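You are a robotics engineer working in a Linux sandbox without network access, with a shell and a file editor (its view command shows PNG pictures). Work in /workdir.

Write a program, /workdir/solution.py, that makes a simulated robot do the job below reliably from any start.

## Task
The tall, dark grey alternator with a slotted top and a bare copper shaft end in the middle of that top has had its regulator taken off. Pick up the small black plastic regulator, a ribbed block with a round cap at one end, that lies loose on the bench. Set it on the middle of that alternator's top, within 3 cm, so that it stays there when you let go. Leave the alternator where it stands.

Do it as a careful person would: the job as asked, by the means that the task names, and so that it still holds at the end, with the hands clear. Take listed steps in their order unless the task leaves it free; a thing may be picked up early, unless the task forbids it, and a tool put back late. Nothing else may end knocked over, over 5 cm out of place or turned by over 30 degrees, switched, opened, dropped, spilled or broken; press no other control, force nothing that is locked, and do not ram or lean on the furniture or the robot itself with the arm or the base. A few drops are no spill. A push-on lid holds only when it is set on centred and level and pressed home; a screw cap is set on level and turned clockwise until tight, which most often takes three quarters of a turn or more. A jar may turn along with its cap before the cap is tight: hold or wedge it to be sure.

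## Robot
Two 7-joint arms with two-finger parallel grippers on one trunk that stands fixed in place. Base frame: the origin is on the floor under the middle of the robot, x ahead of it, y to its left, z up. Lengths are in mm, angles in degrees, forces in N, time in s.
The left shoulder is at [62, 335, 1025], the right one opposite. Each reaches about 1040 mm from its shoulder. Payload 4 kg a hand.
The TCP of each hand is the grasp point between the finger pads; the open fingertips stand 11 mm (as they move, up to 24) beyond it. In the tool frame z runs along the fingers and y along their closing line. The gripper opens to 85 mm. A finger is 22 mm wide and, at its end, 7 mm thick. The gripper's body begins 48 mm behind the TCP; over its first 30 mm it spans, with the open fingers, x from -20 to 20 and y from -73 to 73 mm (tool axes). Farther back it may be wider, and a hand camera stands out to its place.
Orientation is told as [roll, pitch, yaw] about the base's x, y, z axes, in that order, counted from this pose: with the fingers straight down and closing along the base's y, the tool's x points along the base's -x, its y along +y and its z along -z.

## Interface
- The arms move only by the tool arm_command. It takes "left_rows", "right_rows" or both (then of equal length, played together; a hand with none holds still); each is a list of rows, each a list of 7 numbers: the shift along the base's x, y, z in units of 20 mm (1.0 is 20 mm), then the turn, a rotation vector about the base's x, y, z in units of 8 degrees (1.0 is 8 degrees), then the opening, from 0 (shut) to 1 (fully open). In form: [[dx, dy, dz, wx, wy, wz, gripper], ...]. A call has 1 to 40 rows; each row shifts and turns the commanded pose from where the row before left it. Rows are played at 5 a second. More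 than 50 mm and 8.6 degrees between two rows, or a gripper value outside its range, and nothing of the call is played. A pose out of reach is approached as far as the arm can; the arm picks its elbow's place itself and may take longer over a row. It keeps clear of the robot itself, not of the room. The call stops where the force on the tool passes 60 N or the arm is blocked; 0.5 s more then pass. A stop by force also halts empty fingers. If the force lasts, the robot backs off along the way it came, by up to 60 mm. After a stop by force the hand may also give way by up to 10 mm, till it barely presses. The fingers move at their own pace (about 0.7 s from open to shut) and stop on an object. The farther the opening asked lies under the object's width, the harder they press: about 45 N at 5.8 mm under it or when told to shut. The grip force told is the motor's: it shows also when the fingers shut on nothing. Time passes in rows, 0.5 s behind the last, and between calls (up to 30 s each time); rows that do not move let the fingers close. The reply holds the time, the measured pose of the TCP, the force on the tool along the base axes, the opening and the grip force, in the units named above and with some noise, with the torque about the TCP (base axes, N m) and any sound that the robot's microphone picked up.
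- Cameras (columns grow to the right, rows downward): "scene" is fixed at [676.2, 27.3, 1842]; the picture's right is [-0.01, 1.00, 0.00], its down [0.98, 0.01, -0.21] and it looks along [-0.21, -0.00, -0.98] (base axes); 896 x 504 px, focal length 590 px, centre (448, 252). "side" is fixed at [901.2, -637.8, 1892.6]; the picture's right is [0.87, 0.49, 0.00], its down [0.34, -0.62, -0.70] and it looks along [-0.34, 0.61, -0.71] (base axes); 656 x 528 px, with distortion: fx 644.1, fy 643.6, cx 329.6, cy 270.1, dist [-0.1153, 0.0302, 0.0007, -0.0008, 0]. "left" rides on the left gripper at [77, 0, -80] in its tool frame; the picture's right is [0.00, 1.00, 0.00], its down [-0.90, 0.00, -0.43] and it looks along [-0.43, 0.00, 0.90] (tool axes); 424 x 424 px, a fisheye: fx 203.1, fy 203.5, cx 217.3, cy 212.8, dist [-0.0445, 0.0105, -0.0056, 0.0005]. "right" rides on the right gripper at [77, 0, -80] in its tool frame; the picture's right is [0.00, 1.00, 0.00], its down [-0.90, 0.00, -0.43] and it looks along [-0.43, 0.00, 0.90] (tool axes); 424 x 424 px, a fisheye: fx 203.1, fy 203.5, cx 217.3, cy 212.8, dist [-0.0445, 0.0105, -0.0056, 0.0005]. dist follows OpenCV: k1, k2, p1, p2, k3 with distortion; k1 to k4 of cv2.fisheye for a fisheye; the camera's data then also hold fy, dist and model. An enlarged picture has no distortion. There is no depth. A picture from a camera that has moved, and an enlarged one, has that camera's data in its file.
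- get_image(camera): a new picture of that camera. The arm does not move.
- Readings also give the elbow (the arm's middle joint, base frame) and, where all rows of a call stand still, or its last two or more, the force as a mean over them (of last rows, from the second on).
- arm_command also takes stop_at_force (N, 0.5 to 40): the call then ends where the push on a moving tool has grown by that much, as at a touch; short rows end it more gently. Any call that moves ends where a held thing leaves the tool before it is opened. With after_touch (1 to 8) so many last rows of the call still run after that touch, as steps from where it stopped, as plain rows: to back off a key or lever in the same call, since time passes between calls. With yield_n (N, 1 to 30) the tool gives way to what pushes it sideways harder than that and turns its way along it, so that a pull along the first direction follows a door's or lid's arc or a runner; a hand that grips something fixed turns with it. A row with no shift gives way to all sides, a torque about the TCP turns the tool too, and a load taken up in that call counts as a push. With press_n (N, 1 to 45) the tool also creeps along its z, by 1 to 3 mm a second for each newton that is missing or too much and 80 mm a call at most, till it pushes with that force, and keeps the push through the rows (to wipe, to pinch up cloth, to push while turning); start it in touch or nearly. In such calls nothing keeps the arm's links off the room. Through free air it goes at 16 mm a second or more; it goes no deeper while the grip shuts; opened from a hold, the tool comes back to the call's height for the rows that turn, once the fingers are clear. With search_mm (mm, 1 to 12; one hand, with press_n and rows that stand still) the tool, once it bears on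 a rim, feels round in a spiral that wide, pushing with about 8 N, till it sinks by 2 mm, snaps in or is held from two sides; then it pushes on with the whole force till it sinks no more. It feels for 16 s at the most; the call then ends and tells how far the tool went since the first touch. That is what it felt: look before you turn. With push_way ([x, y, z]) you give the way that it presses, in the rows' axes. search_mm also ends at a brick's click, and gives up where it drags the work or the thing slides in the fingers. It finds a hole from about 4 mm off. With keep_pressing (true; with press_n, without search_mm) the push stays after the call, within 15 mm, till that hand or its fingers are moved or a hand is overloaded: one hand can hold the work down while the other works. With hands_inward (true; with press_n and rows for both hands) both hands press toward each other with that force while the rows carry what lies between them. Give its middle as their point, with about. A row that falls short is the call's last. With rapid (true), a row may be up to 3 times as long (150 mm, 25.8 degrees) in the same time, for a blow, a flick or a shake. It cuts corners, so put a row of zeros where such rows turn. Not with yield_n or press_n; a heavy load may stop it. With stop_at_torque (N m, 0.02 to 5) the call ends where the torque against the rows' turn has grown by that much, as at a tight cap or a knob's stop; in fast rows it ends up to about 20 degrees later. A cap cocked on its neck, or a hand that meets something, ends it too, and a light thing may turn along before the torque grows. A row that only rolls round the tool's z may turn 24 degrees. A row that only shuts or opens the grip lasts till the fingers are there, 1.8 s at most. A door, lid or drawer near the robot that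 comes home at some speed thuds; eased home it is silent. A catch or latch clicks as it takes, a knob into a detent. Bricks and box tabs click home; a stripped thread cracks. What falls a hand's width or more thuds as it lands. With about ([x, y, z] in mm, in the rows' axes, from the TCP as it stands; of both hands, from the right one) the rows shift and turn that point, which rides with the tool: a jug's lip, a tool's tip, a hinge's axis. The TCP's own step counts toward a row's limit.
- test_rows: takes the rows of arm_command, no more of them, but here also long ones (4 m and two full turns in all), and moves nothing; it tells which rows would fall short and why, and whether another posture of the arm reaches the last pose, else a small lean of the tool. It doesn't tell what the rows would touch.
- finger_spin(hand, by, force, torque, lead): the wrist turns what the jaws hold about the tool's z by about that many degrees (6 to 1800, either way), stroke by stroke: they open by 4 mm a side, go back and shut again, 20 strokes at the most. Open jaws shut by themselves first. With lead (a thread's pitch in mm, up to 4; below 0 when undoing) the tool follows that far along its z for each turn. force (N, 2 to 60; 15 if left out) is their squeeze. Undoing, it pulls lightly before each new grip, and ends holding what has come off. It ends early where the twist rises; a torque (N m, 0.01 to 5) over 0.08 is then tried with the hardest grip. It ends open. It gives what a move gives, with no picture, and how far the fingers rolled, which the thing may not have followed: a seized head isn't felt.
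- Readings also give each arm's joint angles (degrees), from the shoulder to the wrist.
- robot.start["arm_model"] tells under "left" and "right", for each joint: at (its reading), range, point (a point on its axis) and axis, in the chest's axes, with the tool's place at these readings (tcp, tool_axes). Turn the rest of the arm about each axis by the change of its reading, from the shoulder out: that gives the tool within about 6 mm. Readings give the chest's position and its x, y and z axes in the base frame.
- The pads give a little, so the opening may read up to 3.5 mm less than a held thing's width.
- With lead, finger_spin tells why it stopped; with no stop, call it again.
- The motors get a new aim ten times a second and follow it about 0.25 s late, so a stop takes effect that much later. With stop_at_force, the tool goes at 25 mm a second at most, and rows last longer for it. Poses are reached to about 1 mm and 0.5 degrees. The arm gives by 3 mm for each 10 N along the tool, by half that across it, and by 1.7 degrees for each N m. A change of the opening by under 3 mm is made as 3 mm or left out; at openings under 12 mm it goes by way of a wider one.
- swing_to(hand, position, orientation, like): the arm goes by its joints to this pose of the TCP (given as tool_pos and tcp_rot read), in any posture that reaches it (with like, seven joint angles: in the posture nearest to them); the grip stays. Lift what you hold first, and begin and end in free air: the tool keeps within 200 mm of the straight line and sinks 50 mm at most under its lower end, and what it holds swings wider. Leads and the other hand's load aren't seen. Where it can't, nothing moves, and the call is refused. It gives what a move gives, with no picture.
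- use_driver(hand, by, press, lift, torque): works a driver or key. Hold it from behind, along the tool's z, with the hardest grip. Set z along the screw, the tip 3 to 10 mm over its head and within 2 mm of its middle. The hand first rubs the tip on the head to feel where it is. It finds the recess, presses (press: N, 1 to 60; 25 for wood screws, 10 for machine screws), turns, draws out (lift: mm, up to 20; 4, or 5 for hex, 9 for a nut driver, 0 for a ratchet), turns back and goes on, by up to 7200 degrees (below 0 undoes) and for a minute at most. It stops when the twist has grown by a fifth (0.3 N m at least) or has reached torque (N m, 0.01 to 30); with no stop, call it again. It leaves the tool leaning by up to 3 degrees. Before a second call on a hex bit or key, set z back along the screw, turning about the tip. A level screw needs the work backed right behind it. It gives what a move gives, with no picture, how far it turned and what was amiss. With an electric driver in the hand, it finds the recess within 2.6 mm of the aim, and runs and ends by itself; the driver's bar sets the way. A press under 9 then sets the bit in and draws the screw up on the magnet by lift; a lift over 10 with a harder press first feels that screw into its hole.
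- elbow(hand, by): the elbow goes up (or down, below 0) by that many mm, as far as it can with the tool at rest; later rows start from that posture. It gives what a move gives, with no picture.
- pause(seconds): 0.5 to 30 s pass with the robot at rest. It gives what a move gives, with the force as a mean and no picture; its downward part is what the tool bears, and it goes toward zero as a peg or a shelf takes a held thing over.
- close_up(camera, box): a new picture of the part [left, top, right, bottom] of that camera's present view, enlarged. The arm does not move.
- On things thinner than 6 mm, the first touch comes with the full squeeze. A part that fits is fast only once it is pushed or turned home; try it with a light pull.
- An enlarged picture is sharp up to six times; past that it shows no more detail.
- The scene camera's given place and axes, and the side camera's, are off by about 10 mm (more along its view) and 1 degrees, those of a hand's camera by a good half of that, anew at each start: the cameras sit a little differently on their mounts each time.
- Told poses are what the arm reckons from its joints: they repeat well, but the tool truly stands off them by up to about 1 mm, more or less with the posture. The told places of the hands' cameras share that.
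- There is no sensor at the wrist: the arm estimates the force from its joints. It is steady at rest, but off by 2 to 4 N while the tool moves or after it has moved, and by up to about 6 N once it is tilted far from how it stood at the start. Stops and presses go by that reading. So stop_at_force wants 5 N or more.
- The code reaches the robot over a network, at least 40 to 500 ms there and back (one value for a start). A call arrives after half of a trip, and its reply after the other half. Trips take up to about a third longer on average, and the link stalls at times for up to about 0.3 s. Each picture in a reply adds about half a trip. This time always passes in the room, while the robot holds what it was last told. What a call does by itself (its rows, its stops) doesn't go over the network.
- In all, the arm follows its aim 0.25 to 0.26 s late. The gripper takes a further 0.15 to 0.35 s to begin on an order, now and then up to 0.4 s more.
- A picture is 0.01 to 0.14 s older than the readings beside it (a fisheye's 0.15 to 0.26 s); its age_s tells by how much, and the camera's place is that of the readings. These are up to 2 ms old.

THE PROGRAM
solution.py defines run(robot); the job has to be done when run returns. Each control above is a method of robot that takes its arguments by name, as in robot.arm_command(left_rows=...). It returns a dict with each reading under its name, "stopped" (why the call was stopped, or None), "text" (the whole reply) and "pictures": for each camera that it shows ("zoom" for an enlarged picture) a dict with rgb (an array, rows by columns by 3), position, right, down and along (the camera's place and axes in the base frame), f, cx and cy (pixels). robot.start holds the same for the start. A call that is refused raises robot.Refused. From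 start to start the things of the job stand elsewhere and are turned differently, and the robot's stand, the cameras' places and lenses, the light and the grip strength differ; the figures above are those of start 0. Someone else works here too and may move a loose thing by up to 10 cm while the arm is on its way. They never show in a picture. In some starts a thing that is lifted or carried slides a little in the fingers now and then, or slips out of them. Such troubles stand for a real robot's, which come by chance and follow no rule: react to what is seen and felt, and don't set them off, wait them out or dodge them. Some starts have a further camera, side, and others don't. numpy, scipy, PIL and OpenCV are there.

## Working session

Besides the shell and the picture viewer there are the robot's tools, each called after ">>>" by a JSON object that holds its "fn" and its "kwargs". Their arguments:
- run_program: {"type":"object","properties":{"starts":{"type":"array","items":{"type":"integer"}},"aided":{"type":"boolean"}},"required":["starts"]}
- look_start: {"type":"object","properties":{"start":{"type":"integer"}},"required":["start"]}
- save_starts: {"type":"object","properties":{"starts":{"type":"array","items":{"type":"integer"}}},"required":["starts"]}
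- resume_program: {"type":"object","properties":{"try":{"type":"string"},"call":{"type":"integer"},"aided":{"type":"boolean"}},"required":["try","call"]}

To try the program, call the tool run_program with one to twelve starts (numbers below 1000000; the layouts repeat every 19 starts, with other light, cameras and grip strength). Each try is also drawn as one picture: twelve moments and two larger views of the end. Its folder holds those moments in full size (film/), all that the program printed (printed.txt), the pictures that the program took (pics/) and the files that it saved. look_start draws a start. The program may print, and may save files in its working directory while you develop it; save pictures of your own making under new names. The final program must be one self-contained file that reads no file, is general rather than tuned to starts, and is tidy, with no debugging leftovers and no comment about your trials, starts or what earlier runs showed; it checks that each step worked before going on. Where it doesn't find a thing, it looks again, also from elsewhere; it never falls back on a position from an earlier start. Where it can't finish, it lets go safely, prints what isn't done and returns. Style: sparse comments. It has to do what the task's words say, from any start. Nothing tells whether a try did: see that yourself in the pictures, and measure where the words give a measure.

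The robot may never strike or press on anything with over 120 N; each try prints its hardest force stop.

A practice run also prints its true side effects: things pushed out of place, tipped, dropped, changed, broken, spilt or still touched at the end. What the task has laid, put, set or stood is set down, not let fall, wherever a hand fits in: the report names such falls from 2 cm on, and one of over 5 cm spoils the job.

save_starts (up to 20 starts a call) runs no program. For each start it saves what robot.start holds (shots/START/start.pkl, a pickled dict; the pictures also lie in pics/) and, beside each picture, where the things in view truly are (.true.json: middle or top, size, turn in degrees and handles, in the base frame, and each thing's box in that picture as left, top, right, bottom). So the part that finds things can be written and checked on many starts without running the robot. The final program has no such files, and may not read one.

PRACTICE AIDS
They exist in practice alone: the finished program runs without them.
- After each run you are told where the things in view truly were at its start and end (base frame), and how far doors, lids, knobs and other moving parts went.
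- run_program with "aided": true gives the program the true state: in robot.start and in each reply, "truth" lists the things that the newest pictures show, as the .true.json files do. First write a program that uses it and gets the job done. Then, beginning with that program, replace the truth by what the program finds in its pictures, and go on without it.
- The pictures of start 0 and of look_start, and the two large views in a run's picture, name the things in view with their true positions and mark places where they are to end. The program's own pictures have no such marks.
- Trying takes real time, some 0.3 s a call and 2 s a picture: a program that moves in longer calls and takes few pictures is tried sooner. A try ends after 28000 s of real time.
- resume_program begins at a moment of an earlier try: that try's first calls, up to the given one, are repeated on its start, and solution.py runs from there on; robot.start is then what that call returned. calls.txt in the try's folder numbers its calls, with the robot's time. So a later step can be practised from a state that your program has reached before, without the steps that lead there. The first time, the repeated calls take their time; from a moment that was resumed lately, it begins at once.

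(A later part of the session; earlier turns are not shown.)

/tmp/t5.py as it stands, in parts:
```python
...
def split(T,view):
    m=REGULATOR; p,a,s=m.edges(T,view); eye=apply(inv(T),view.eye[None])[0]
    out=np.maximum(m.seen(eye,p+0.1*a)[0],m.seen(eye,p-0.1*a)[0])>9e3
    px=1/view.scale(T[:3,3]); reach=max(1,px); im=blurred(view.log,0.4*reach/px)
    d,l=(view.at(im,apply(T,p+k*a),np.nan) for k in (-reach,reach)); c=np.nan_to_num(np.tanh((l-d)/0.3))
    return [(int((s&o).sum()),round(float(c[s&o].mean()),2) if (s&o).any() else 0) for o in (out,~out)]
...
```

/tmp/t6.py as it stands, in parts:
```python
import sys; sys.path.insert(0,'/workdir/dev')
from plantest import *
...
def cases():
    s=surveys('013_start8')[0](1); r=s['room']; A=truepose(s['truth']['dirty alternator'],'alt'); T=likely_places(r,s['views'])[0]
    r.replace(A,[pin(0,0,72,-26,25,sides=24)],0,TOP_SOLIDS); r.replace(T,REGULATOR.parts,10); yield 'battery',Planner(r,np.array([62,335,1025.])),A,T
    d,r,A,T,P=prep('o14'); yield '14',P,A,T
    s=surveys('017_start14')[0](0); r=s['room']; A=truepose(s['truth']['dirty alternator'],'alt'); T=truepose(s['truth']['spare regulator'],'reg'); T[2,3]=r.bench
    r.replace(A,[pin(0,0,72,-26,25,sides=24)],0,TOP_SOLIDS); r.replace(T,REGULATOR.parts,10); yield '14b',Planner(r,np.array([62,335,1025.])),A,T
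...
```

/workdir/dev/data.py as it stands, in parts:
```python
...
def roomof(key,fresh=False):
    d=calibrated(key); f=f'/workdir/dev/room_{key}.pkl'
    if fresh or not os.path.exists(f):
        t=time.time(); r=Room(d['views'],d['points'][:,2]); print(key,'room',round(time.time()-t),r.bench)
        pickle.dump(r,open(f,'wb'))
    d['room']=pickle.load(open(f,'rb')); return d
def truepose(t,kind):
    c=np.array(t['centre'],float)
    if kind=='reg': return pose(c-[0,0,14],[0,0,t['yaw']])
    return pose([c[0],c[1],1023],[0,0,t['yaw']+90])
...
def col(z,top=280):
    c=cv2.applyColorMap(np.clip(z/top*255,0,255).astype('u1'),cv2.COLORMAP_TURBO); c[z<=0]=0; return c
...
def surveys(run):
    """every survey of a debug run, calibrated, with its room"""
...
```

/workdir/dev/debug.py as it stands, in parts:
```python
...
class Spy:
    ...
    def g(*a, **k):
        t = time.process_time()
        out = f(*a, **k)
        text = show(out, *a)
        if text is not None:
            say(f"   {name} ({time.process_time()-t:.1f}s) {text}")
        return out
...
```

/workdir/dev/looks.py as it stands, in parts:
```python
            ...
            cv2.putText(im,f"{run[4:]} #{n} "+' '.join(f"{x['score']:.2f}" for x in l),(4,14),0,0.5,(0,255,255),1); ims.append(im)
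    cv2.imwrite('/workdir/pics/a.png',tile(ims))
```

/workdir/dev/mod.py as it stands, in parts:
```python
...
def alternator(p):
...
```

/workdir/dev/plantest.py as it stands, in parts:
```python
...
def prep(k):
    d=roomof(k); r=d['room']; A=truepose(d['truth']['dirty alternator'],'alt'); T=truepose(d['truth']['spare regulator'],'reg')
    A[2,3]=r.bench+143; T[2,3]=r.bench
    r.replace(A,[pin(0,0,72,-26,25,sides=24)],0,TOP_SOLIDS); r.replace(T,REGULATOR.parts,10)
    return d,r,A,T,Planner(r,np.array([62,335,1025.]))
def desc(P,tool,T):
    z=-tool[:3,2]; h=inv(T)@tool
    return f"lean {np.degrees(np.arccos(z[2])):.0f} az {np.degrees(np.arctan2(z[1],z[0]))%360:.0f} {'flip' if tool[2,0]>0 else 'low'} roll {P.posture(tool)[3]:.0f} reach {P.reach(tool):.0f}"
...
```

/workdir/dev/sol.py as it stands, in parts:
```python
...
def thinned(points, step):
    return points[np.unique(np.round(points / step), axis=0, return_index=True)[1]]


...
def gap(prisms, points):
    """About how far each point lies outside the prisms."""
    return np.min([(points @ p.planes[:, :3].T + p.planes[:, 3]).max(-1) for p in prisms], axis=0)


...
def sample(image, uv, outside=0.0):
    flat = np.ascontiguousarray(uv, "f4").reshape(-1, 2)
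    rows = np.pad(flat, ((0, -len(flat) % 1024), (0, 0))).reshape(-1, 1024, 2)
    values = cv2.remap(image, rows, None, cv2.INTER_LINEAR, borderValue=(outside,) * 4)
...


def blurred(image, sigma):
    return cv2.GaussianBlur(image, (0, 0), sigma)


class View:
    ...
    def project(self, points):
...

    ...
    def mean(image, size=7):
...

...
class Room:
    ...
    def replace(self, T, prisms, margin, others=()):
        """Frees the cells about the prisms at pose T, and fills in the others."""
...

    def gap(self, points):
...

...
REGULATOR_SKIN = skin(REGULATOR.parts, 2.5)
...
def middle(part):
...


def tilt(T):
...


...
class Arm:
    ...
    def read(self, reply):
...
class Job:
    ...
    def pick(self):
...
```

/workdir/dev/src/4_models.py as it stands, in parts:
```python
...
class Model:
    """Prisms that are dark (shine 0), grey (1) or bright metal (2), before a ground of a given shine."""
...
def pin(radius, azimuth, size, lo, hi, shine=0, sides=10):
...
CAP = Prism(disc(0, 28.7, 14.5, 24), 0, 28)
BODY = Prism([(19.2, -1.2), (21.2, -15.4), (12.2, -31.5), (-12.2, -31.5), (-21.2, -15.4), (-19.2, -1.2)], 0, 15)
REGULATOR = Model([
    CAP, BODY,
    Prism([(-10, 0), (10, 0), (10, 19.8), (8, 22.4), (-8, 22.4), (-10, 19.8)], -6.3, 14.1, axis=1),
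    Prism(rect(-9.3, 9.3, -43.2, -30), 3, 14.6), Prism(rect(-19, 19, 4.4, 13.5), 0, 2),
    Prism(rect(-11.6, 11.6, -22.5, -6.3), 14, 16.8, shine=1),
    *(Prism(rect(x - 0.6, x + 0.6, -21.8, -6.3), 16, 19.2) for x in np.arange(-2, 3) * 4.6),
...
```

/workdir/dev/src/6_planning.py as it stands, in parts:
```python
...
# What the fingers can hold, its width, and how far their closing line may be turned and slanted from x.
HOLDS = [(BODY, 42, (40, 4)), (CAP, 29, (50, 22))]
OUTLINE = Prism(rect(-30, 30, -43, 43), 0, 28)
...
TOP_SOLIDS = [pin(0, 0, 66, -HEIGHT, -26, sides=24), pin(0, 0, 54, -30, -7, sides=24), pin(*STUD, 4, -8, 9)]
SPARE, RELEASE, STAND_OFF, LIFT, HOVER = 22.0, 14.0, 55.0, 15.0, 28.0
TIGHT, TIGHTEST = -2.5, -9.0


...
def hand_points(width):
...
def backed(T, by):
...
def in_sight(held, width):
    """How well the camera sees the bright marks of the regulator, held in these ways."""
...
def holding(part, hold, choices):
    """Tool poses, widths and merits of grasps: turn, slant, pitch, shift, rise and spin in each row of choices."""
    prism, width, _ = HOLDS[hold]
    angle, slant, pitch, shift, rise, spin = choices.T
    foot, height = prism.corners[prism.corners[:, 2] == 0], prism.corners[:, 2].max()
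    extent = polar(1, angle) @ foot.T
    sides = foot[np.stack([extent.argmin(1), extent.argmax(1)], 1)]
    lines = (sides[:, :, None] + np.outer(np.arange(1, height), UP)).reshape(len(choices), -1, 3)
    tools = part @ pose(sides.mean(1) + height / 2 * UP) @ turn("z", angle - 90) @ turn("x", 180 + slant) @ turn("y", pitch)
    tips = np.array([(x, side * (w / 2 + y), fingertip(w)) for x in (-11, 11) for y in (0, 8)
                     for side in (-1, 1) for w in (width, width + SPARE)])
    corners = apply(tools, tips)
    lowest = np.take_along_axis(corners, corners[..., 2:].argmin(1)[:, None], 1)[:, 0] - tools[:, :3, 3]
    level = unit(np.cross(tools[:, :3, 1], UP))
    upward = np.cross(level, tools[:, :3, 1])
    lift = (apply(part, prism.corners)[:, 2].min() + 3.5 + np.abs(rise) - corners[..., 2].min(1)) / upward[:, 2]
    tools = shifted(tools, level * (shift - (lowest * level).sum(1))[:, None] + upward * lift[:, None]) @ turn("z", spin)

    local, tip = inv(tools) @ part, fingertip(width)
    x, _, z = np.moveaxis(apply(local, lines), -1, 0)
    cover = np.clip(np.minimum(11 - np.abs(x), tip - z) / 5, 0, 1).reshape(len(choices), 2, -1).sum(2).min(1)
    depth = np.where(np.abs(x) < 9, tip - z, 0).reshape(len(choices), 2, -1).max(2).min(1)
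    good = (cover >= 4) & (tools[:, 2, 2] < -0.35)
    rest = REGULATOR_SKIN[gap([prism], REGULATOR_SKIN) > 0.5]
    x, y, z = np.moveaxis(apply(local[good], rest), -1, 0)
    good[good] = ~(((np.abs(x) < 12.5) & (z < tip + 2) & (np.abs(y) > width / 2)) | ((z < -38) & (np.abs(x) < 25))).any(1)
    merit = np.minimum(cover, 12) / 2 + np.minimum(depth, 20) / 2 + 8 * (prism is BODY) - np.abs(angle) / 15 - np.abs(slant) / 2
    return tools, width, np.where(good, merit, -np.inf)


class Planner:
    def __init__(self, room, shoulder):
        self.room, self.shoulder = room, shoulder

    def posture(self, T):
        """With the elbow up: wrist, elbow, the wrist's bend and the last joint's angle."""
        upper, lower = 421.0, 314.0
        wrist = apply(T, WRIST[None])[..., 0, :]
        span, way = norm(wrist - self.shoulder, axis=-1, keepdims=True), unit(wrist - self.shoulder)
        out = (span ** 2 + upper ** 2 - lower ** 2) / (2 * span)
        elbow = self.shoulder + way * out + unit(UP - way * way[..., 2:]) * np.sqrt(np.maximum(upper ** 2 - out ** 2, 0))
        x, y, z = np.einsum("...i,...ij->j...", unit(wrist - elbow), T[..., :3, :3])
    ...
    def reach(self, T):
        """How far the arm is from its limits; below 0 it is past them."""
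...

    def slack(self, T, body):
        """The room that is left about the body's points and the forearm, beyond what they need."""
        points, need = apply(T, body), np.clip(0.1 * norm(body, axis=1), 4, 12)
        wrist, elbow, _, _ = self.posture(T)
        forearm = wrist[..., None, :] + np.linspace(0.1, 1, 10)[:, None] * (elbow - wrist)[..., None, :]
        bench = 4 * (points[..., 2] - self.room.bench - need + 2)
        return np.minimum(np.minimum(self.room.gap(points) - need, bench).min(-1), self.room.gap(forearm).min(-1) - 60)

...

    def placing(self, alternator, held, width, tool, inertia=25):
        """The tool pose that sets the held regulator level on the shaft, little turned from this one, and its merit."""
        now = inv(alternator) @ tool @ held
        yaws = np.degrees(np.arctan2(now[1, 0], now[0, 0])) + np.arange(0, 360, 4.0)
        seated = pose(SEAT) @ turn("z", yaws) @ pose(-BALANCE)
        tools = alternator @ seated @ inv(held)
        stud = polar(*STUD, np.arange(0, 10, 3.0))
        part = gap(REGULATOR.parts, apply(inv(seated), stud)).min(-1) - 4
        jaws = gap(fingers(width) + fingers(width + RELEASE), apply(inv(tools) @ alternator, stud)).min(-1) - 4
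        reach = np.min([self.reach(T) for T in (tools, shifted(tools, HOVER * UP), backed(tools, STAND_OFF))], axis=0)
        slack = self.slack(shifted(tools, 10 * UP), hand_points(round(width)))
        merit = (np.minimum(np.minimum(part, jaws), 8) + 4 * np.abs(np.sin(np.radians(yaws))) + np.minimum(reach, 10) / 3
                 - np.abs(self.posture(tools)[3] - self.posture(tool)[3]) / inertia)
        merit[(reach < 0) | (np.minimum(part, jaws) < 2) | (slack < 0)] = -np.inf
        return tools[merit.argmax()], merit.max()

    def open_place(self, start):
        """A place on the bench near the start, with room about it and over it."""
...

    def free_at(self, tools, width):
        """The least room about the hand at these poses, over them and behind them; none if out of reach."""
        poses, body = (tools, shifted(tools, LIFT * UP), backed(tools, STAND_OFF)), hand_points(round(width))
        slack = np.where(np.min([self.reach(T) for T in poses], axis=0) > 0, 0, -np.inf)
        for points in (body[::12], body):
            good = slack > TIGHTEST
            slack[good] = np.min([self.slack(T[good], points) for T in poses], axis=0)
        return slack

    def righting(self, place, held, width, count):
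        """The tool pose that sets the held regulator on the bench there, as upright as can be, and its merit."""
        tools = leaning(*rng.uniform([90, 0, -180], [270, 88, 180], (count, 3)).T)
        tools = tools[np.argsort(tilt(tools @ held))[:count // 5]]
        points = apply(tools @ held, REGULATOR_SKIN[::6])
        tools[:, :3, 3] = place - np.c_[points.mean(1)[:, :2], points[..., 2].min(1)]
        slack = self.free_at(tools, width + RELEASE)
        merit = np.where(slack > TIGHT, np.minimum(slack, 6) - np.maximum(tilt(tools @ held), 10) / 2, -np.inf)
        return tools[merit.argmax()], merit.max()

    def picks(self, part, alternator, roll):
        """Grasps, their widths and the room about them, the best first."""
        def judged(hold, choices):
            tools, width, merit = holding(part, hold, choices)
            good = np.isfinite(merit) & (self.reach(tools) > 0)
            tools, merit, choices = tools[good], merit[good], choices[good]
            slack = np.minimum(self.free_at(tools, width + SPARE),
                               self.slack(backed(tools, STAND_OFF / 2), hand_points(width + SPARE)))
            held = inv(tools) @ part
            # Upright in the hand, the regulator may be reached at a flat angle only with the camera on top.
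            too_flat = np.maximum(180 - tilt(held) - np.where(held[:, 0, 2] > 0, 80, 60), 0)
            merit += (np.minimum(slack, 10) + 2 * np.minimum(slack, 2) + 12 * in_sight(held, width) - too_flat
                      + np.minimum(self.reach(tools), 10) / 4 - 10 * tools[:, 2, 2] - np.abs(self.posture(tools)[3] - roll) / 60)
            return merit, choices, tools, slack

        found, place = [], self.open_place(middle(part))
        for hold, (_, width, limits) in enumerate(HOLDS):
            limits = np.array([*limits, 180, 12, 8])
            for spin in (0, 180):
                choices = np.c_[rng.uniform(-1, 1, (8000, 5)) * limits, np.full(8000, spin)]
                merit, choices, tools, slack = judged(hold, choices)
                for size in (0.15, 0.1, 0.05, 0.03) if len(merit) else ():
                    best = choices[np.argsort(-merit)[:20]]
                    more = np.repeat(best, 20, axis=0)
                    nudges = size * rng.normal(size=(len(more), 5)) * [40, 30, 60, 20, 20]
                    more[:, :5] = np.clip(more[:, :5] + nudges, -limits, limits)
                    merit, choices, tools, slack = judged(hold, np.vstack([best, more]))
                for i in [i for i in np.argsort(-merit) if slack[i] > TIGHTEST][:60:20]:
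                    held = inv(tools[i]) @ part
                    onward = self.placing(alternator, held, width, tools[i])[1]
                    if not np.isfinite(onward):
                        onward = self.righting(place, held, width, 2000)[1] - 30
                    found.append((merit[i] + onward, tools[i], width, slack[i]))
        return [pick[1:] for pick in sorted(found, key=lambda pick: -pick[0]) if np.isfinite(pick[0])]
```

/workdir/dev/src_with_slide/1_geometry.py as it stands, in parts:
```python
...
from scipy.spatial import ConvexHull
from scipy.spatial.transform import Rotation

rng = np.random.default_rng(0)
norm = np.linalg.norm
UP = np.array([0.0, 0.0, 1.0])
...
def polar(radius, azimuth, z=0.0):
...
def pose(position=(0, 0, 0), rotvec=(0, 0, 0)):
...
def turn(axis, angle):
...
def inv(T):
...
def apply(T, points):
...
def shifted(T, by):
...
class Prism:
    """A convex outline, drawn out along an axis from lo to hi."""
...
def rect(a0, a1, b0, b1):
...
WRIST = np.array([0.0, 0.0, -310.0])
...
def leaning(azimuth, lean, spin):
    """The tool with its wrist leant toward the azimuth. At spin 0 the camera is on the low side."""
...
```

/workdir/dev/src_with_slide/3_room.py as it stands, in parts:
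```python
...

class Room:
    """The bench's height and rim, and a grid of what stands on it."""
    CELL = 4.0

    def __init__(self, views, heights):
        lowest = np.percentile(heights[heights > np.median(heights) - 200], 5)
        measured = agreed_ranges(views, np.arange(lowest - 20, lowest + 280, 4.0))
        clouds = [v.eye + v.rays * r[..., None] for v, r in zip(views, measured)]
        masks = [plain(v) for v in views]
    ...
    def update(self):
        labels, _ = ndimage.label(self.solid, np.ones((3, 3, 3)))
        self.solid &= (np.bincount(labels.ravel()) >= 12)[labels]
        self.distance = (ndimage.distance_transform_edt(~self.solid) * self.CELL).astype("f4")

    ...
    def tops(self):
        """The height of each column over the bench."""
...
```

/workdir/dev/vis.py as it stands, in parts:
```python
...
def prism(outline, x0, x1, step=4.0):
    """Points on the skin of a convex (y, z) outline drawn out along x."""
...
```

```bash
cd /workdir && python3 - <<'E'
p='dev/src/6_planning.py'; s=open(p).read()
s=s.replace("HOLDS = [(BODY, 42, (40, 4)), (CAP, 29, (50, 22))]","HOLDS = [(BODY, 42, (40, 4)), (CAP, 29, (50, 22)), (PLUG, 19, (10, 10))]")
s=s.replace("22.0, 14.0, 55.0, 15.0, 28.0","22.0, 14.0, 55.0, 8.0, 28.0")
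a=s.index("    foot, height = prism.corners"); b=s.index("    tips = np.array([(x, side")
s=s[:a]+'''    foot, height = np.split(prism.corners, 2)[0], np.ptp(prism.corners[:, 2])
    extent = polar(1, angle) @ foot.T
    sides = softmax(np.stack([-extent, extent], 1), axis=2) @ foot
    lines = (sides[:, :, None] + np.outer(np.arange(1, height), UP)).reshape(len(choices), -1, 3)
    tools = part @ pose(sides.mean(1) + height / 2 * UP) @ turn("z", angle - 90) @ turn("x", 180 + slant) @ turn("y", pitch)
'''+s[b:]
s=s.replace('''    lift = (apply(part, prism.corners)[:, 2].min() + 3.5 + np.abs(rise) - corners[..., 2].min(1)) / upward[:, 2]
''','''    floor = max(apply(part, prism.corners)[:, 2].min(), apply(part, REGULATOR_SKIN)[:, 2].min() + 3.5)
    lift = (floor + np.abs(rise) - corners[..., 2].min(1)) / upward[:, 2]
''')
s=s.replace('''class Planner:
    def __init__(self, room, shoulder):
        self.room, self.shoulder = room, shoulder
''','''class Limb:
    """What the left arm can reach."""

    def __init__(self, shoulder):
        self.shoulder = shoulder
''')
s=s.replace('''    def slack(self, T, body):''','''
class Planner(Limb):
    def __init__(self, room, shoulder):
        super().__init__(shoulder)
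        self.room = room

    def slack(self, T, body):''')
s=s.replace('''        merit[(reach < 0) | (np.minimum(part, jaws) < 2) | (slack < 0)] = -np.inf
''','''        merit[(reach < 0) | (np.minimum(part, jaws) < 2) | (slack < 0) | (in_sight(held[None], width) < sight)] = -np.inf
''').replace("def placing(self, alternator, held, width, tool, inertia=25):","def placing(self, alternator, held, width, tool, inertia=25, sight=0.35):")
a=s.index('    def free_at'); b=s.index('    def righting')
s=s[:a]+'''    def free_at(self, tools, width, lift):
        """The least room about the hand at these poses, over them and behind them; none if out of reach."""
        poses = (tools, shifted(tools, lift * UP), backed(tools, STAND_OFF / 2), backed(tools, STAND_OFF))
        body, slack = hand_points(round(width)), np.where(np.min([self.reach(T) for T in poses], axis=0) > 0, 0, -np.inf)
        for points in (body[::12], body):
            good = slack > TIGHTEST
            slack[good] = np.min([self.slack(T[good], points) for T in poses], axis=0)
        return slack

'''+s[b:]
s=s.replace("self.free_at(tools, width + RELEASE)","self.free_at(tools, width + RELEASE, HOVER)").replace("slack > TIGHT,","slack > -2,").replace("\nTIGHT, TIGHTEST = -2.5, -9.0","\nTIGHTEST = -9.0")
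a=s.index('    def picks')
s=s[:a]+'''    def picks(self, part, alternator, roll):
        """Grasps and their widths, the best first."""
        leans, home = np.arange(60), np.degrees(np.arctan2(*(self.shoulder - alternator[:3, 3])[1::-1]))
        wrists = apply(shifted(leaning(home, leans, 0), alternator[:3, 3] + 45 * UP), WRIST[None])[:, 0]
        least_lean = (norm(wrists - self.shoulder, axis=1) > 690).sum()

        def judged(hold, choices):
            tools, width, merit = holding(part, hold, choices)
            good = np.isfinite(merit) & (self.reach(tools) > 0)
            tools, merit, choices = tools[good], merit[good], choices[good]
            slack, held = self.free_at(tools, width + SPARE, LIFT / 2), inv(tools) @ part
            # Once the regulator is level, the hand must lean enough to reach the top, and not lie too flat.
            lean, sight = 180 - tilt(held), in_sight(held, width)
            too_flat = np.maximum(lean - np.where(held[:, 0, 2] > 0, 80, 60), 0)
            unfit = np.maximum(least_lean - lean, 0) + 50 * np.maximum(0.5 - sight, 0) + too_flat
            merit += (np.minimum(slack, 10) + 2 * np.minimum(slack, 2) + 10 * sight - np.minimum(unfit, 15) - too_flat / 2
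                      + np.minimum(self.reach(tools), 10) / 4 - 10 * tools[:, 2, 2] - np.abs(self.posture(tools)[3] - roll) / 60)
            return merit, choices, tools, slack

        found, place = [], self.open_place(middle(part))
        for (hold, (_, width, limits)), spin in itertools.product(enumerate(HOLDS), (0, 180)):
            limits = np.array([*limits, 180, 12, 8])
            choices = np.c_[rng.uniform(-1, 1, (8000, 5)) * limits, np.full(8000, spin)]
            merit, choices, tools, slack = judged(hold, choices)
            for size in (0.15, 0.1, 0.05, 0.05, 0.03, 0.02) if len(merit) else ():
                best = choices[np.argsort(-merit)[:20]]
                more = np.repeat(best, 20, axis=0)
                more[:, :5] = np.clip(more[:, :5] + size * rng.normal(size=(len(more), 5)) * [40, 30, 60, 20, 20], -limits, limits)
                merit, choices, tools, slack = judged(hold, np.vstack([best, more]))
            for i in [i for i in np.argsort(-merit) if slack[i] > TIGHTEST][:40:20]:
                held = inv(tools[i]) @ part
                onward = self.placing(alternator, held, width, tools[i])[1]
                if not np.isfinite(onward):
                    onward = self.righting(place, held, width, 2000)[1]
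                found.append((merit[i] + onward, tools[i], width, slack[i]))
        return [pick[1:] for pick in sorted(found, key=lambda pick: -pick[0]) if np.isfinite(pick[0])]
'''
open(p,'w').write(s)
p='dev/src/1_geometry.py'; s=open(p).read()
s=s.replace("from scipy.spatial.transform import Rotation\n","from scipy.spatial.transform import Rotation\nfrom scipy.special import softmax\n")
open(p,'w').write(s)
p='dev/src/4_models.py'; s=open(p).read()
s=s.replace('''REGULATOR = Model([
    CAP, BODY,''','''PLUG = Prism(rect(-9.3, 9.3, -43.2, -30), 3, 14.6)
REGULATOR = Model([
    CAP, BODY, PLUG, Prism(rect(-19, 19, 4.4, 13.5), 0, 2),''').replace("    Prism(rect(-9.3, 9.3, -43.2, -30), 3, 14.6), Prism(rect(-19, 19, 4.4, 13.5), 0, 2),\n","")
open(p,'w').write(s)
E
cat > /tmp/t7.py <<'E'
import sys; sys.path.insert(0,'/workdir/dev'); sys.path.insert(0,'/tmp')
from t6 import *
def more():
    yield from cases()
    for k in KEYS:
        if k!='o14':
            d,r,A,T,P=prep(k); yield k,P,A,T
    s=surveys('018_start5')[0](0); r=s['room']; A=truepose(s['truth']['dirty alternator'],'alt'); T=truepose(s['truth']['spare regulator'],'reg'); T[2,3]=r.bench
    r.replace(A,[pin(0,0,72,-26,25,sides=24)],0,TOP_SOLIDS); r.replace(T,REGULATOR.parts,10); yield '5',Planner(r,np.array([62,335,1025.])),A,T
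for name,P,A,T in more():
    t=time.time(); pk=P.picks(T,A,100); print(name,len(pk),round(time.time()-t,1),A[:2,3])
    for tool,w,s in pk[:3]:
        held=inv(tool)@T; pl,m=P.placing(A,held,w,tool); rt,rm=P.righting(P.open_place(middle(T)),held,w,6000)
        print('    ',w,desc(P,tool,T),'slack',round(s,1),'sight',in_sight(held[None],w)[0].round(2),'y',(inv(T)@tool)[:3,1],'place',round(m,1),'right',tilt(rt@held).round(),round(rm))
E
python3 /tmp/t7.py
```

```text
battery 0 1.5 [ 625. -108.]
14 3 2.2 [ 725. -108.]
     29 lean 44 az 131 low roll -92 reach 32 slack -1.8 sight 0.35 y [-0.88 -0.41  0.25] place 7.8 right 3.0 1
     29 lean 49 az 118 flip roll 75 reach 10 slack -9.0 sight 0.42 y [0.88 0.48 0.02] place 9.3 right 1.0 1
     29 lean 45 az 131 low roll -90 reach 32 slack -2.0 sight 0.34 y [-0.88 -0.39  0.27] place -inf right 1.0 1
14b 4 1.9 [ 725. -108.]
     29 lean 52 az 122 flip roll 77 reach 31 slack -2.5 sight 0.42 y [0.82 0.57 0.07] place 8.5 right 3.0 1
     29 lean 52 az 121 flip roll 78 reach 30 slack -4.1 sight 0.42 y [0.83 0.56 0.06] place 8.6 right 2.0 1
     29 lean 42 az 130 low roll -94 reach 35 slack -2.2 sight 0.4 y [-0.89 -0.37  0.26] place 8.0 right 1.0 1
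0 room 26 882.6752447589937
0 8 4.2 [675.  -8.]
     29 lean 34 az 115 flip roll 92 reach 38 slack 10.1 sight 1.0 y [-0.98 -0.2  -0.06] place 9.8 right 1.0 1
     29 lean 35 az 113 flip roll 95 reach 40 slack 10.0 sight 1.0 y [-0.99 -0.16 -0.06] place 9.9 right 1.0 1
     42 lean 43 az 110 flip roll 105 reach 40 slack 9.9 sight 0.92 y [-0.99 -0.13 -0.05] place 9.2 right 2.0 1
1 room 24 881.528953332595
1 8 4.4 [675. -58.]
     42 lean 25 az 158 flip roll 2 reach 20 slack 12.4 sight 0.92 y [ 0.9  -0.44  0.  ] place 9.9 right 1.0 1
     42 lean 26 az 157 flip roll 3 reach 19 slack 13.0 sight 0.92 y [ 0.89 -0.45  0.  ] place 9.8 right 1.0 1
     29 lean 25 az 173 low roll 154 reach 11 slack 9.9 sight 0.92 y [-0.99  0.12 -0.03] place 7.6 right 1.0 1
7 room 25 880.8417708705499
7 8 4.1 [725.  -8.]
     29 lean 28 az 159 flip roll 8 reach 19 slack 10.2 sight 1.0 y [-0.99  0.17 -0.  ] place 14.6 right 1.0 1
     29 lean 28 az 161 flip roll 5 reach 18 slack 11.1 sight 1.0 y [-0.99  0.14  0.  ] place 14.6 right 1.0 1
     42 lean 37 az 152 flip roll 34 reach 8 slack 7.7 sight 0.92 y [-0.96  0.28  0.  ] place 10.8 right 1.0 1
o0 room 28 882.5260406458247
o0 8 5.6 [675.  -8.]
     29 lean 35 az 112 flip roll 93 reach 40 slack 10.0 sight 1.0 y [-0.98 -0.18 -0.04] place 10.0 right 2.0 1
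     29 lean 36 az 111 flip roll 96 reach 41 slack 10.6 sight 1.0 y [-0.99 -0.16 -0.04] place 9.9 right 2.0 1
     42 lean 41 az 118 flip roll 95 reach 31 slack 12.9 sight 0.92 y [-0.94 -0.33 -0.  ] place 9.1 right 0.0 1
o8 room 25 880.6620750086306
o8 10 4.8 [ 625. -108.]
     42 lean 23 az 188 flip roll -52 reach 29 slack 4.1 sight 1.0 y [ 1.    0.07 -0.  ] place 10.8 right 2.0 1
     42 lean 22 az 189 flip roll -52 reach 30 slack 4.1 sight 1.0 y [1.   0.09 0.  ] place 10.4 right 1.0 1
     42 lean 22 az 188 low roll 131 reach 30 slack 4.1 sight 0.62 y [-1.   -0.06  0.  ] place 10.3 right 1.0 1
o18 4 3.3 [625. -58.]
     29 lean 63 az 194 flip roll -142 reach 23 slack 2.2 sight 0.92 y [-0.97 -0.25 -0.02] place 13.8 right 3.0 1
     29 lean 62 az 194 flip roll -139 reach 26 slack 3.0 sight 0.92 y [-0.97 -0.24 -0.04] place 13.8 right 3.0 1
     29 lean 41 az 187 low roll 100 reach 11 slack 4.3 sight 0.3 y [0.99 0.14 0.  ] place -inf right 2.0 1
5 8 5.0 [725. -58.]
     42 lean 32 az 103 flip roll 85 reach 47 slack 10.4 sight 1.0 y [ 1.   -0.08 -0.  ] place 7.8 right 3.0 1
     42 lean 32 az 101 flip roll 86 reach 45 slack 12.0 sight 1.0 y [ 0.99 -0.12  0.  ] place 7.9 right 1.0 1
     29 lean 33 az 108 flip roll 78 reach 46 slack 10.5 sight 0.5 y [ 1. -0. -0.] place 11.2 right 1.0 1
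```

```bash
cd /workdir && cat > /tmp/t8.py <<'E'
import sys; sys.path.insert(0,'/workdir/dev'); sys.path.insert(0,'/tmp')
from t6 import *
import sol
name,P,A,T=next(cases()); r=P.room; print(T.round(2), apply(T,np.array([[0,-38,8],[0,28,14.]])))
for hold in (0,1,2):
  for spare in (22,12):
    sol.SPARE=spare
    for spin in (0,180):
        def judged(ch):
            tools,w,m=holding(T,hold,ch); g=np.isfinite(m)&(P.reach(tools)>0); tools,ch,m=tools[g],ch[g],m[g]
            b=hand_points(w+spare); 
            pts=apply(tools,b[::5]); s=(r.gap(pts)-np.clip(0.1*norm(b[::5],axis=1),4,12)); s=s.min(1)+np.minimum(s,0).mean(1)*10 if len(s) else np.zeros(0)
            return s,ch,tools,m
        L=np.array([*HOLDS[hold][2],180,12,8]); s,ch,tools,m=judged(np.c_[rng.uniform(-1,1,(10000,5))*L,np.full(10000,spin)])
        if not len(s): print(hold,'none'); continue
        n0=len(s)
        for size in (.15,.1,.05,.05,.03,.02):
            best=ch[np.argsort(-s)[:20]]; more=np.repeat(best,20,0); more[:,:5]=np.clip(more[:,:5]+size*rng.normal(size=(len(more),5))*[40,30,60,20,20],-L,L)
            s,ch,tools,m=judged(np.vstack([best,more]))
        i=s.argmax(); b=hand_points(HOLDS[hold][1]+spare); p=apply(tools[i],b); g=r.gap(p)-np.clip(0.1*norm(b,axis=1),4,12); k=g.argmin()
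        print(hold,spare,n0,'slack',s[i].round(1),ch[i].round(),desc(P,tools[i],T),'worst',b[k].round(),p[k].round())
S=5; x0,y0=((A[:2,3]+[-40,40]-r.corner[:2])/4).astype(int); ims=[]
for top in (10,40,80):
    m=r.solid[x0:x0+70,y0:y0+70,:top]; im=cv2.resize(col((m*(5+4*np.arange(1,top+1))).max(2),5+4*top),None,fx=S,fy=S,interpolation=0)
    for p in apply(T,REGULATOR_SKIN[::4]): cv2.circle(im,(int(((p[1]-r.corner[1])/4-y0)*S),int(((p[0]-r.corner[0])/4-x0)*S)),1,(255,255,255),-1)
    ims.append(im)
cv2.imwrite('pics/a.png',np.hstack(ims))
E
python3 /tmp/t8.py
```

```text
[[ -0.69   0.71   0.17 741.7 ]
 [  0.73   0.67   0.14  53.03]
 [ -0.01   0.22  -0.98 905.08]
 [  0.     0.     0.     1.  ]] [[716.17  28.52 889.1 ]
 [763.81  73.84 897.43]]
0 22 46 slack -16.9 [  12.    4. -146.    8.   -0.    0.] lean 47 az 209 flip roll -103 reach 42 worst [ -35.   20. -157.] [612. -48. 993.]
0 22 44 slack -13.5 [  12.    4. -165.   12.   -3.  180.] lean 28 az 207 low roll 105 reach 48 worst [ -53.  -18. -119.] [ 725.   25. 1044.]
0 12 49 slack -16.9 [  10.    3. -145.    7.   -1.    0.] lean 47 az 211 flip roll -104 reach 44 worst [ -35.   20. -157.] [614. -52. 991.]
0 12 33 slack -12.3 [  12.    4. -165.   12.    3.  180.] lean 27 az 207 low roll 105 reach 48 worst [ -53.  -18. -119.] [ 725.   26. 1043.]
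1 22 50 slack 1.0 [-24.  15. 139. -10.   1.   0.] lean 36 az 95 low roll -57 reach 23 worst [ -40.    0. -141.] [ 732.  141. 1052.]
1 22 49 slack -6.6 [  17.   20. -139.    0.    4.  180.] lean 55 az 191 low roll 41 reach 21 worst [-20. -61. -44.] [749.  24. 976.]
1 12 52 slack 2.4 [-19.  18. 139.  -9.   0.   0.] lean 35 az 93 low roll -53 reach 16 worst [ -40.    0. -141.] [ 733.  143. 1051.]
1 12 46 slack -2.0 [  18.   21. -137.   -1.    3.  180.] lean 57 az 190 low roll 34 reach 22 worst [-20. -52. -25.] [757.  35. 962.]
2 none
2 none
2 none
2 none
```

View /workdir/pics/a.png

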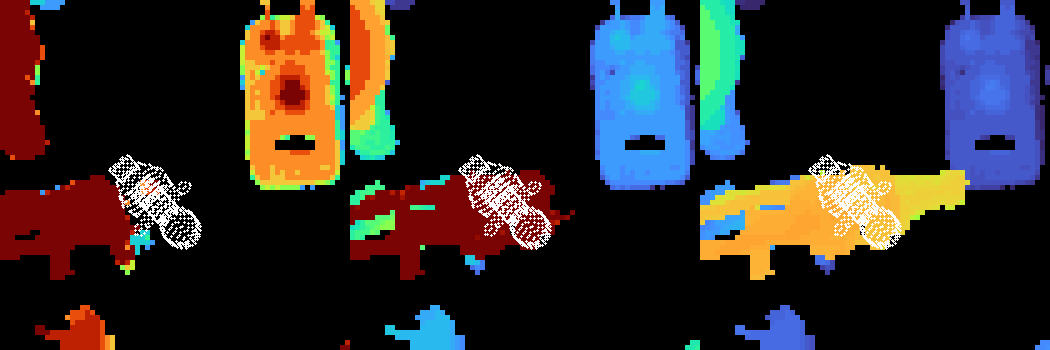

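```bash
cd /workdir && python3 - <<'E'
p='dev/src/6_planning.py'; s=open(p).read()
s=s.replace("(PLUG, 19, (10, 10))]","(Prism(rect(-9.3, 9.3, -43, -36), 3, 14), 19, (6, 8))]")
s=s.replace("(np.abs(y) > width / 2))","(np.abs(y) > width / 2 + 0.7))")
s=s.replace('''    good = (cover >= 4) & (tools[:, 2, 2] < -0.35)
    rest = REGULATOR_SKIN[gap([prism], REGULATOR_SKIN) > 0.5]
    x, y, z = np.moveaxis(apply(local[good], rest), -1, 0)
    good[good] = ~(((np.abs(x) < 12.5) & (z < tip + 2) & (np.abs(y) > width / 2 + 0.7)) | ((z < -38) & (np.abs(x) < 25))).any(1)
''','''    good = (cover >= 4) & (tools[:, 2, 2] < -0.35)
    rest = thinned(REGULATOR_SKIN[gap([prism], REGULATOR_SKIN) > 0.5], 3)
    for points in (rest[::10], rest):
        x, y, z = np.moveaxis(apply(local[good], points), -1, 0)
        swept = (np.abs(x) < 12.5) & (z < tip + 2) & (np.abs(y) > width / 2 + 0.7)
        good[good] = ~(swept | ((z < -38) & (np.abs(x) < 25))).any(1)
''')
s=s.replace("(8000, 5)) * limits, np.full(8000, spin)]","(30000, 5)) * limits, np.full(30000, spin)]")
s=s.replace("for size in (0.15, 0.1, 0.05, 0.05, 0.03, 0.02) if len(merit) else ():","for size in np.geomspace(0.2, 0.02, 9) if len(merit) else ():")
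s=s.replace("best = choices[np.argsort(-merit)[:20]]\n                more = np.repeat(best, 20, axis=0)","best = choices[np.argsort(-merit)[:30]]\n                more = rng.choice(best, 600)")
open(p,'w').write(s)
p='dev/src/4_models.py'; s=open(p).read()
s=s.replace("PLUG = Prism(rect(-9.3, 9.3, -43.2, -30), 3, 14.6)\n","").replace("CAP, BODY, PLUG, ","CAP, BODY, Prism(rect(-9.3, 9.3, -43.2, -30), 3, 14.6), ")
open(p,'w').write(s)
p='dev/src/3_room.py'; s=open(p).read()
s=s.replace("        self.distance = (ndimage.distance_transform_edt(~self.solid) * self.CELL).astype(\"f4\")","        outside, inside = (ndimage.distance_transform_edt(cells).astype(\"f4\") for cells in (~self.solid, self.solid))\n        self.distance = (outside - np.maximum(inside - 1, 0)) * self.CELL")
open(p,'w').write(s)
E
sed -i 's/for k in KEYS:/for k in ["0","o18"]:/' /tmp/t7.py; python3 /tmp/t7.py
cat > /tmp/t9.py <<'E'
import sys; sys.path.insert(0,'/workdir/dev')
from plantest import *
s=surveys('017_start14')[0](0); ims=[]
c=np.array([780,355,1079.])
for v in s['views']:
    red=np.log((v.rgb[...,0]+15)/(v.rgb[...,1]+15)); red=blurred(red,0.6)
    thin=cv2.morphologyEx(red,cv2.MORPH_TOPHAT,np.ones((9,9)))
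    u=tuple(map(float,v.project(c)))
    a=cv2.getRectSubPix(v.rgb[...,::-1].astype('u1'),(130,130),u); b=cv2.getRectSubPix(np.clip(thin*v.free*500,0,255).astype('u1'),(130,130),u)
    ims.append(np.vstack([a,np.dstack([b]*3)]))
cv2.imwrite('pics/a.png',np.hstack(ims))
E
python3 /tmp/t9.py
```

```text
battery 1 3.9 [ 625. -108.]
     29 lean 38 az 90 low roll -57 reach 9 slack -7.7 sight 0.18 y [-0.89  0.37 -0.26] place -inf right 52.0 -20
14 4 5.2 [ 725. -108.]
     29 lean 53 az 122 flip roll 79 reach 35 slack -2.5 sight 0.42 y [0.81 0.58 0.08] place 8.6 right 1.0 1
     29 lean 53 az 122 flip roll 78 reach 33 slack -3.4 sight 0.42 y [0.82 0.57 0.07] place 8.5 right 2.0 1
     29 lean 43 az 130 low roll -93 reach 33 slack -1.6 sight 0.35 y [-0.88 -0.4   0.25] place 7.9 right 4.0 1
14b 6 5.3 [ 725. -108.]
     42 lean 37 az 125 flip roll 67 reach 8 slack -4.0 sight 0.92 y [ 0.86  0.51 -0.05] place 9.5 right 0.0 1
     29 lean 54 az 122 flip roll 80 reach 38 slack -1.3 sight 0.42 y [0.8  0.59 0.09] place 8.6 right 2.0 1
     42 lean 38 az 124 flip roll 66 reach 7 slack -7.2 sight 0.92 y [ 0.85  0.52 -0.04] place 9.5 right 2.0 1
0 8 12.4 [675.  -8.]
     29 lean 35 az 117 flip roll 92 reach 36 slack 10.3 sight 1.0 y [-0.97 -0.23 -0.06] place 9.7 right 1.0 1
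     29 lean 35 az 115 flip roll 92 reach 38 slack 9.6 sight 1.0 y [-0.98 -0.21 -0.06] place 9.8 right 1.0 1
     42 lean 41 az 117 flip roll 94 reach 33 slack 11.0 sight 0.92 y [-0.95 -0.31  0.  ] place 9.1 right 1.0 1
o18 4 10.3 [625. -58.]
     29 lean 62 az 195 flip roll -141 reach 24 slack 2.0 sight 0.92 y [-0.96 -0.27 -0.01] place 13.8 right 6.0 1
     29 lean 63 az 195 flip roll -142 reach 23 slack 1.9 sight 0.92 y [-0.96 -0.28 -0.  ] place 13.8 right 6.0 1
     29 lean 41 az 188 low roll 100 reach 12 slack 5.2 sight 0.3 y [0.99 0.15 0.  ] place -inf right 1.0 1
5 12 16.6 [725. -58.]
     42 lean 31 az 103 flip roll 83 reach 47 slack 10.3 sight 1.0 y [ 1.   -0.08  0.  ] place 7.9 right 1.0 1
     42 lean 31 az 103 flip roll 84 reach 47 slack 10.7 sight 1.0 y [ 1.   -0.09  0.  ] place 7.9 right 1.0 1
     29 lean 32 az 109 flip roll 77 reach 46 slack 10.0 sight 0.5 y [ 1.    0.01 -0.  ] place 11.2 right 1.0 1
```

View /workdir/pics/a.png

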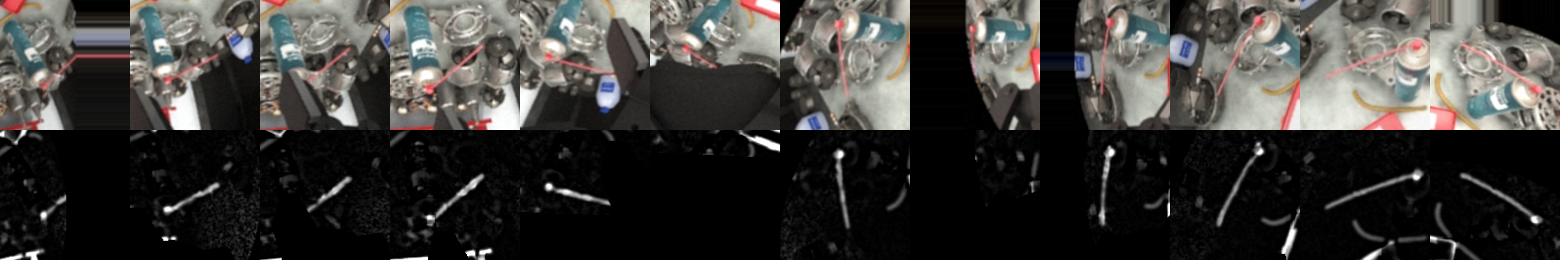

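```bash
cd /workdir && python3 - <<'E'
p='dev/src/3_room.py'; s=open(p).read()
s=s.replace('''class Room:''','''def on_strands(views, points):
    """Which points lie on thin coloured things, such as a straw, that have no face to take a range from."""
    votes, seen = np.zeros((2, len(points)), "f4")
    for done, view in enumerate(views):
        colour = np.ptp(np.log(blurred(view.rgb, 0.6) + 15), axis=2)
        thin = (cv2.morphologyEx(colour, cv2.MORPH_TOPHAT, np.ones((9, 9))) > 0.15) * view.free
        left = (seen - votes < 2.5) & (done - votes < len(views) - 5)
        uv = view.project(points[left])
        votes[left] += sample(cv2.dilate(thin, np.ones((3, 3))), uv)
        seen[left] += sample(view.free, uv)
    return (votes >= 5.5) & (seen - votes < 2.5)


class Room:''')
open(p,'w').write(s)
E
cat > /tmp/t9.py <<'E'
import sys; sys.path.insert(0,'/workdir/dev')
from plantest import *
ims=[]
for s in (surveys('017_start14')[0](0),surveys('013_start8')[0](1),surveys('018_start5')[0](0),roomof('0')):
    r=s['room']; t=time.time()
    air=r.distance>0; air[...,:12]=False
    pts=(r.corner+(np.argwhere(air)+0.5)*4).astype('f4'); on=on_strands(s['views'],pts); print(on.sum(),time.time()-t)
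    im=cv2.resize(col(r.tops()),None,fx=2,fy=2,interpolation=0)//2
    for p in pts[on]: cv2.circle(im,(int((p[1]-r.corner[1])/2),int((p[0]-r.corner[0])/2)),1,(255,255,255) if p[2]>1060 else (255,0,255),-1)
    ims.append(im)
cv2.imwrite('pics/a.png',np.vstack([np.hstack(ims[:2]),np.hstack(ims[2:])]))
E
python3 /tmp/t9.py
```

```text
7939 3.2451114654541016
18061 2.969994306564331
9560 2.998497486114502
14542 2.9070193767547607
```

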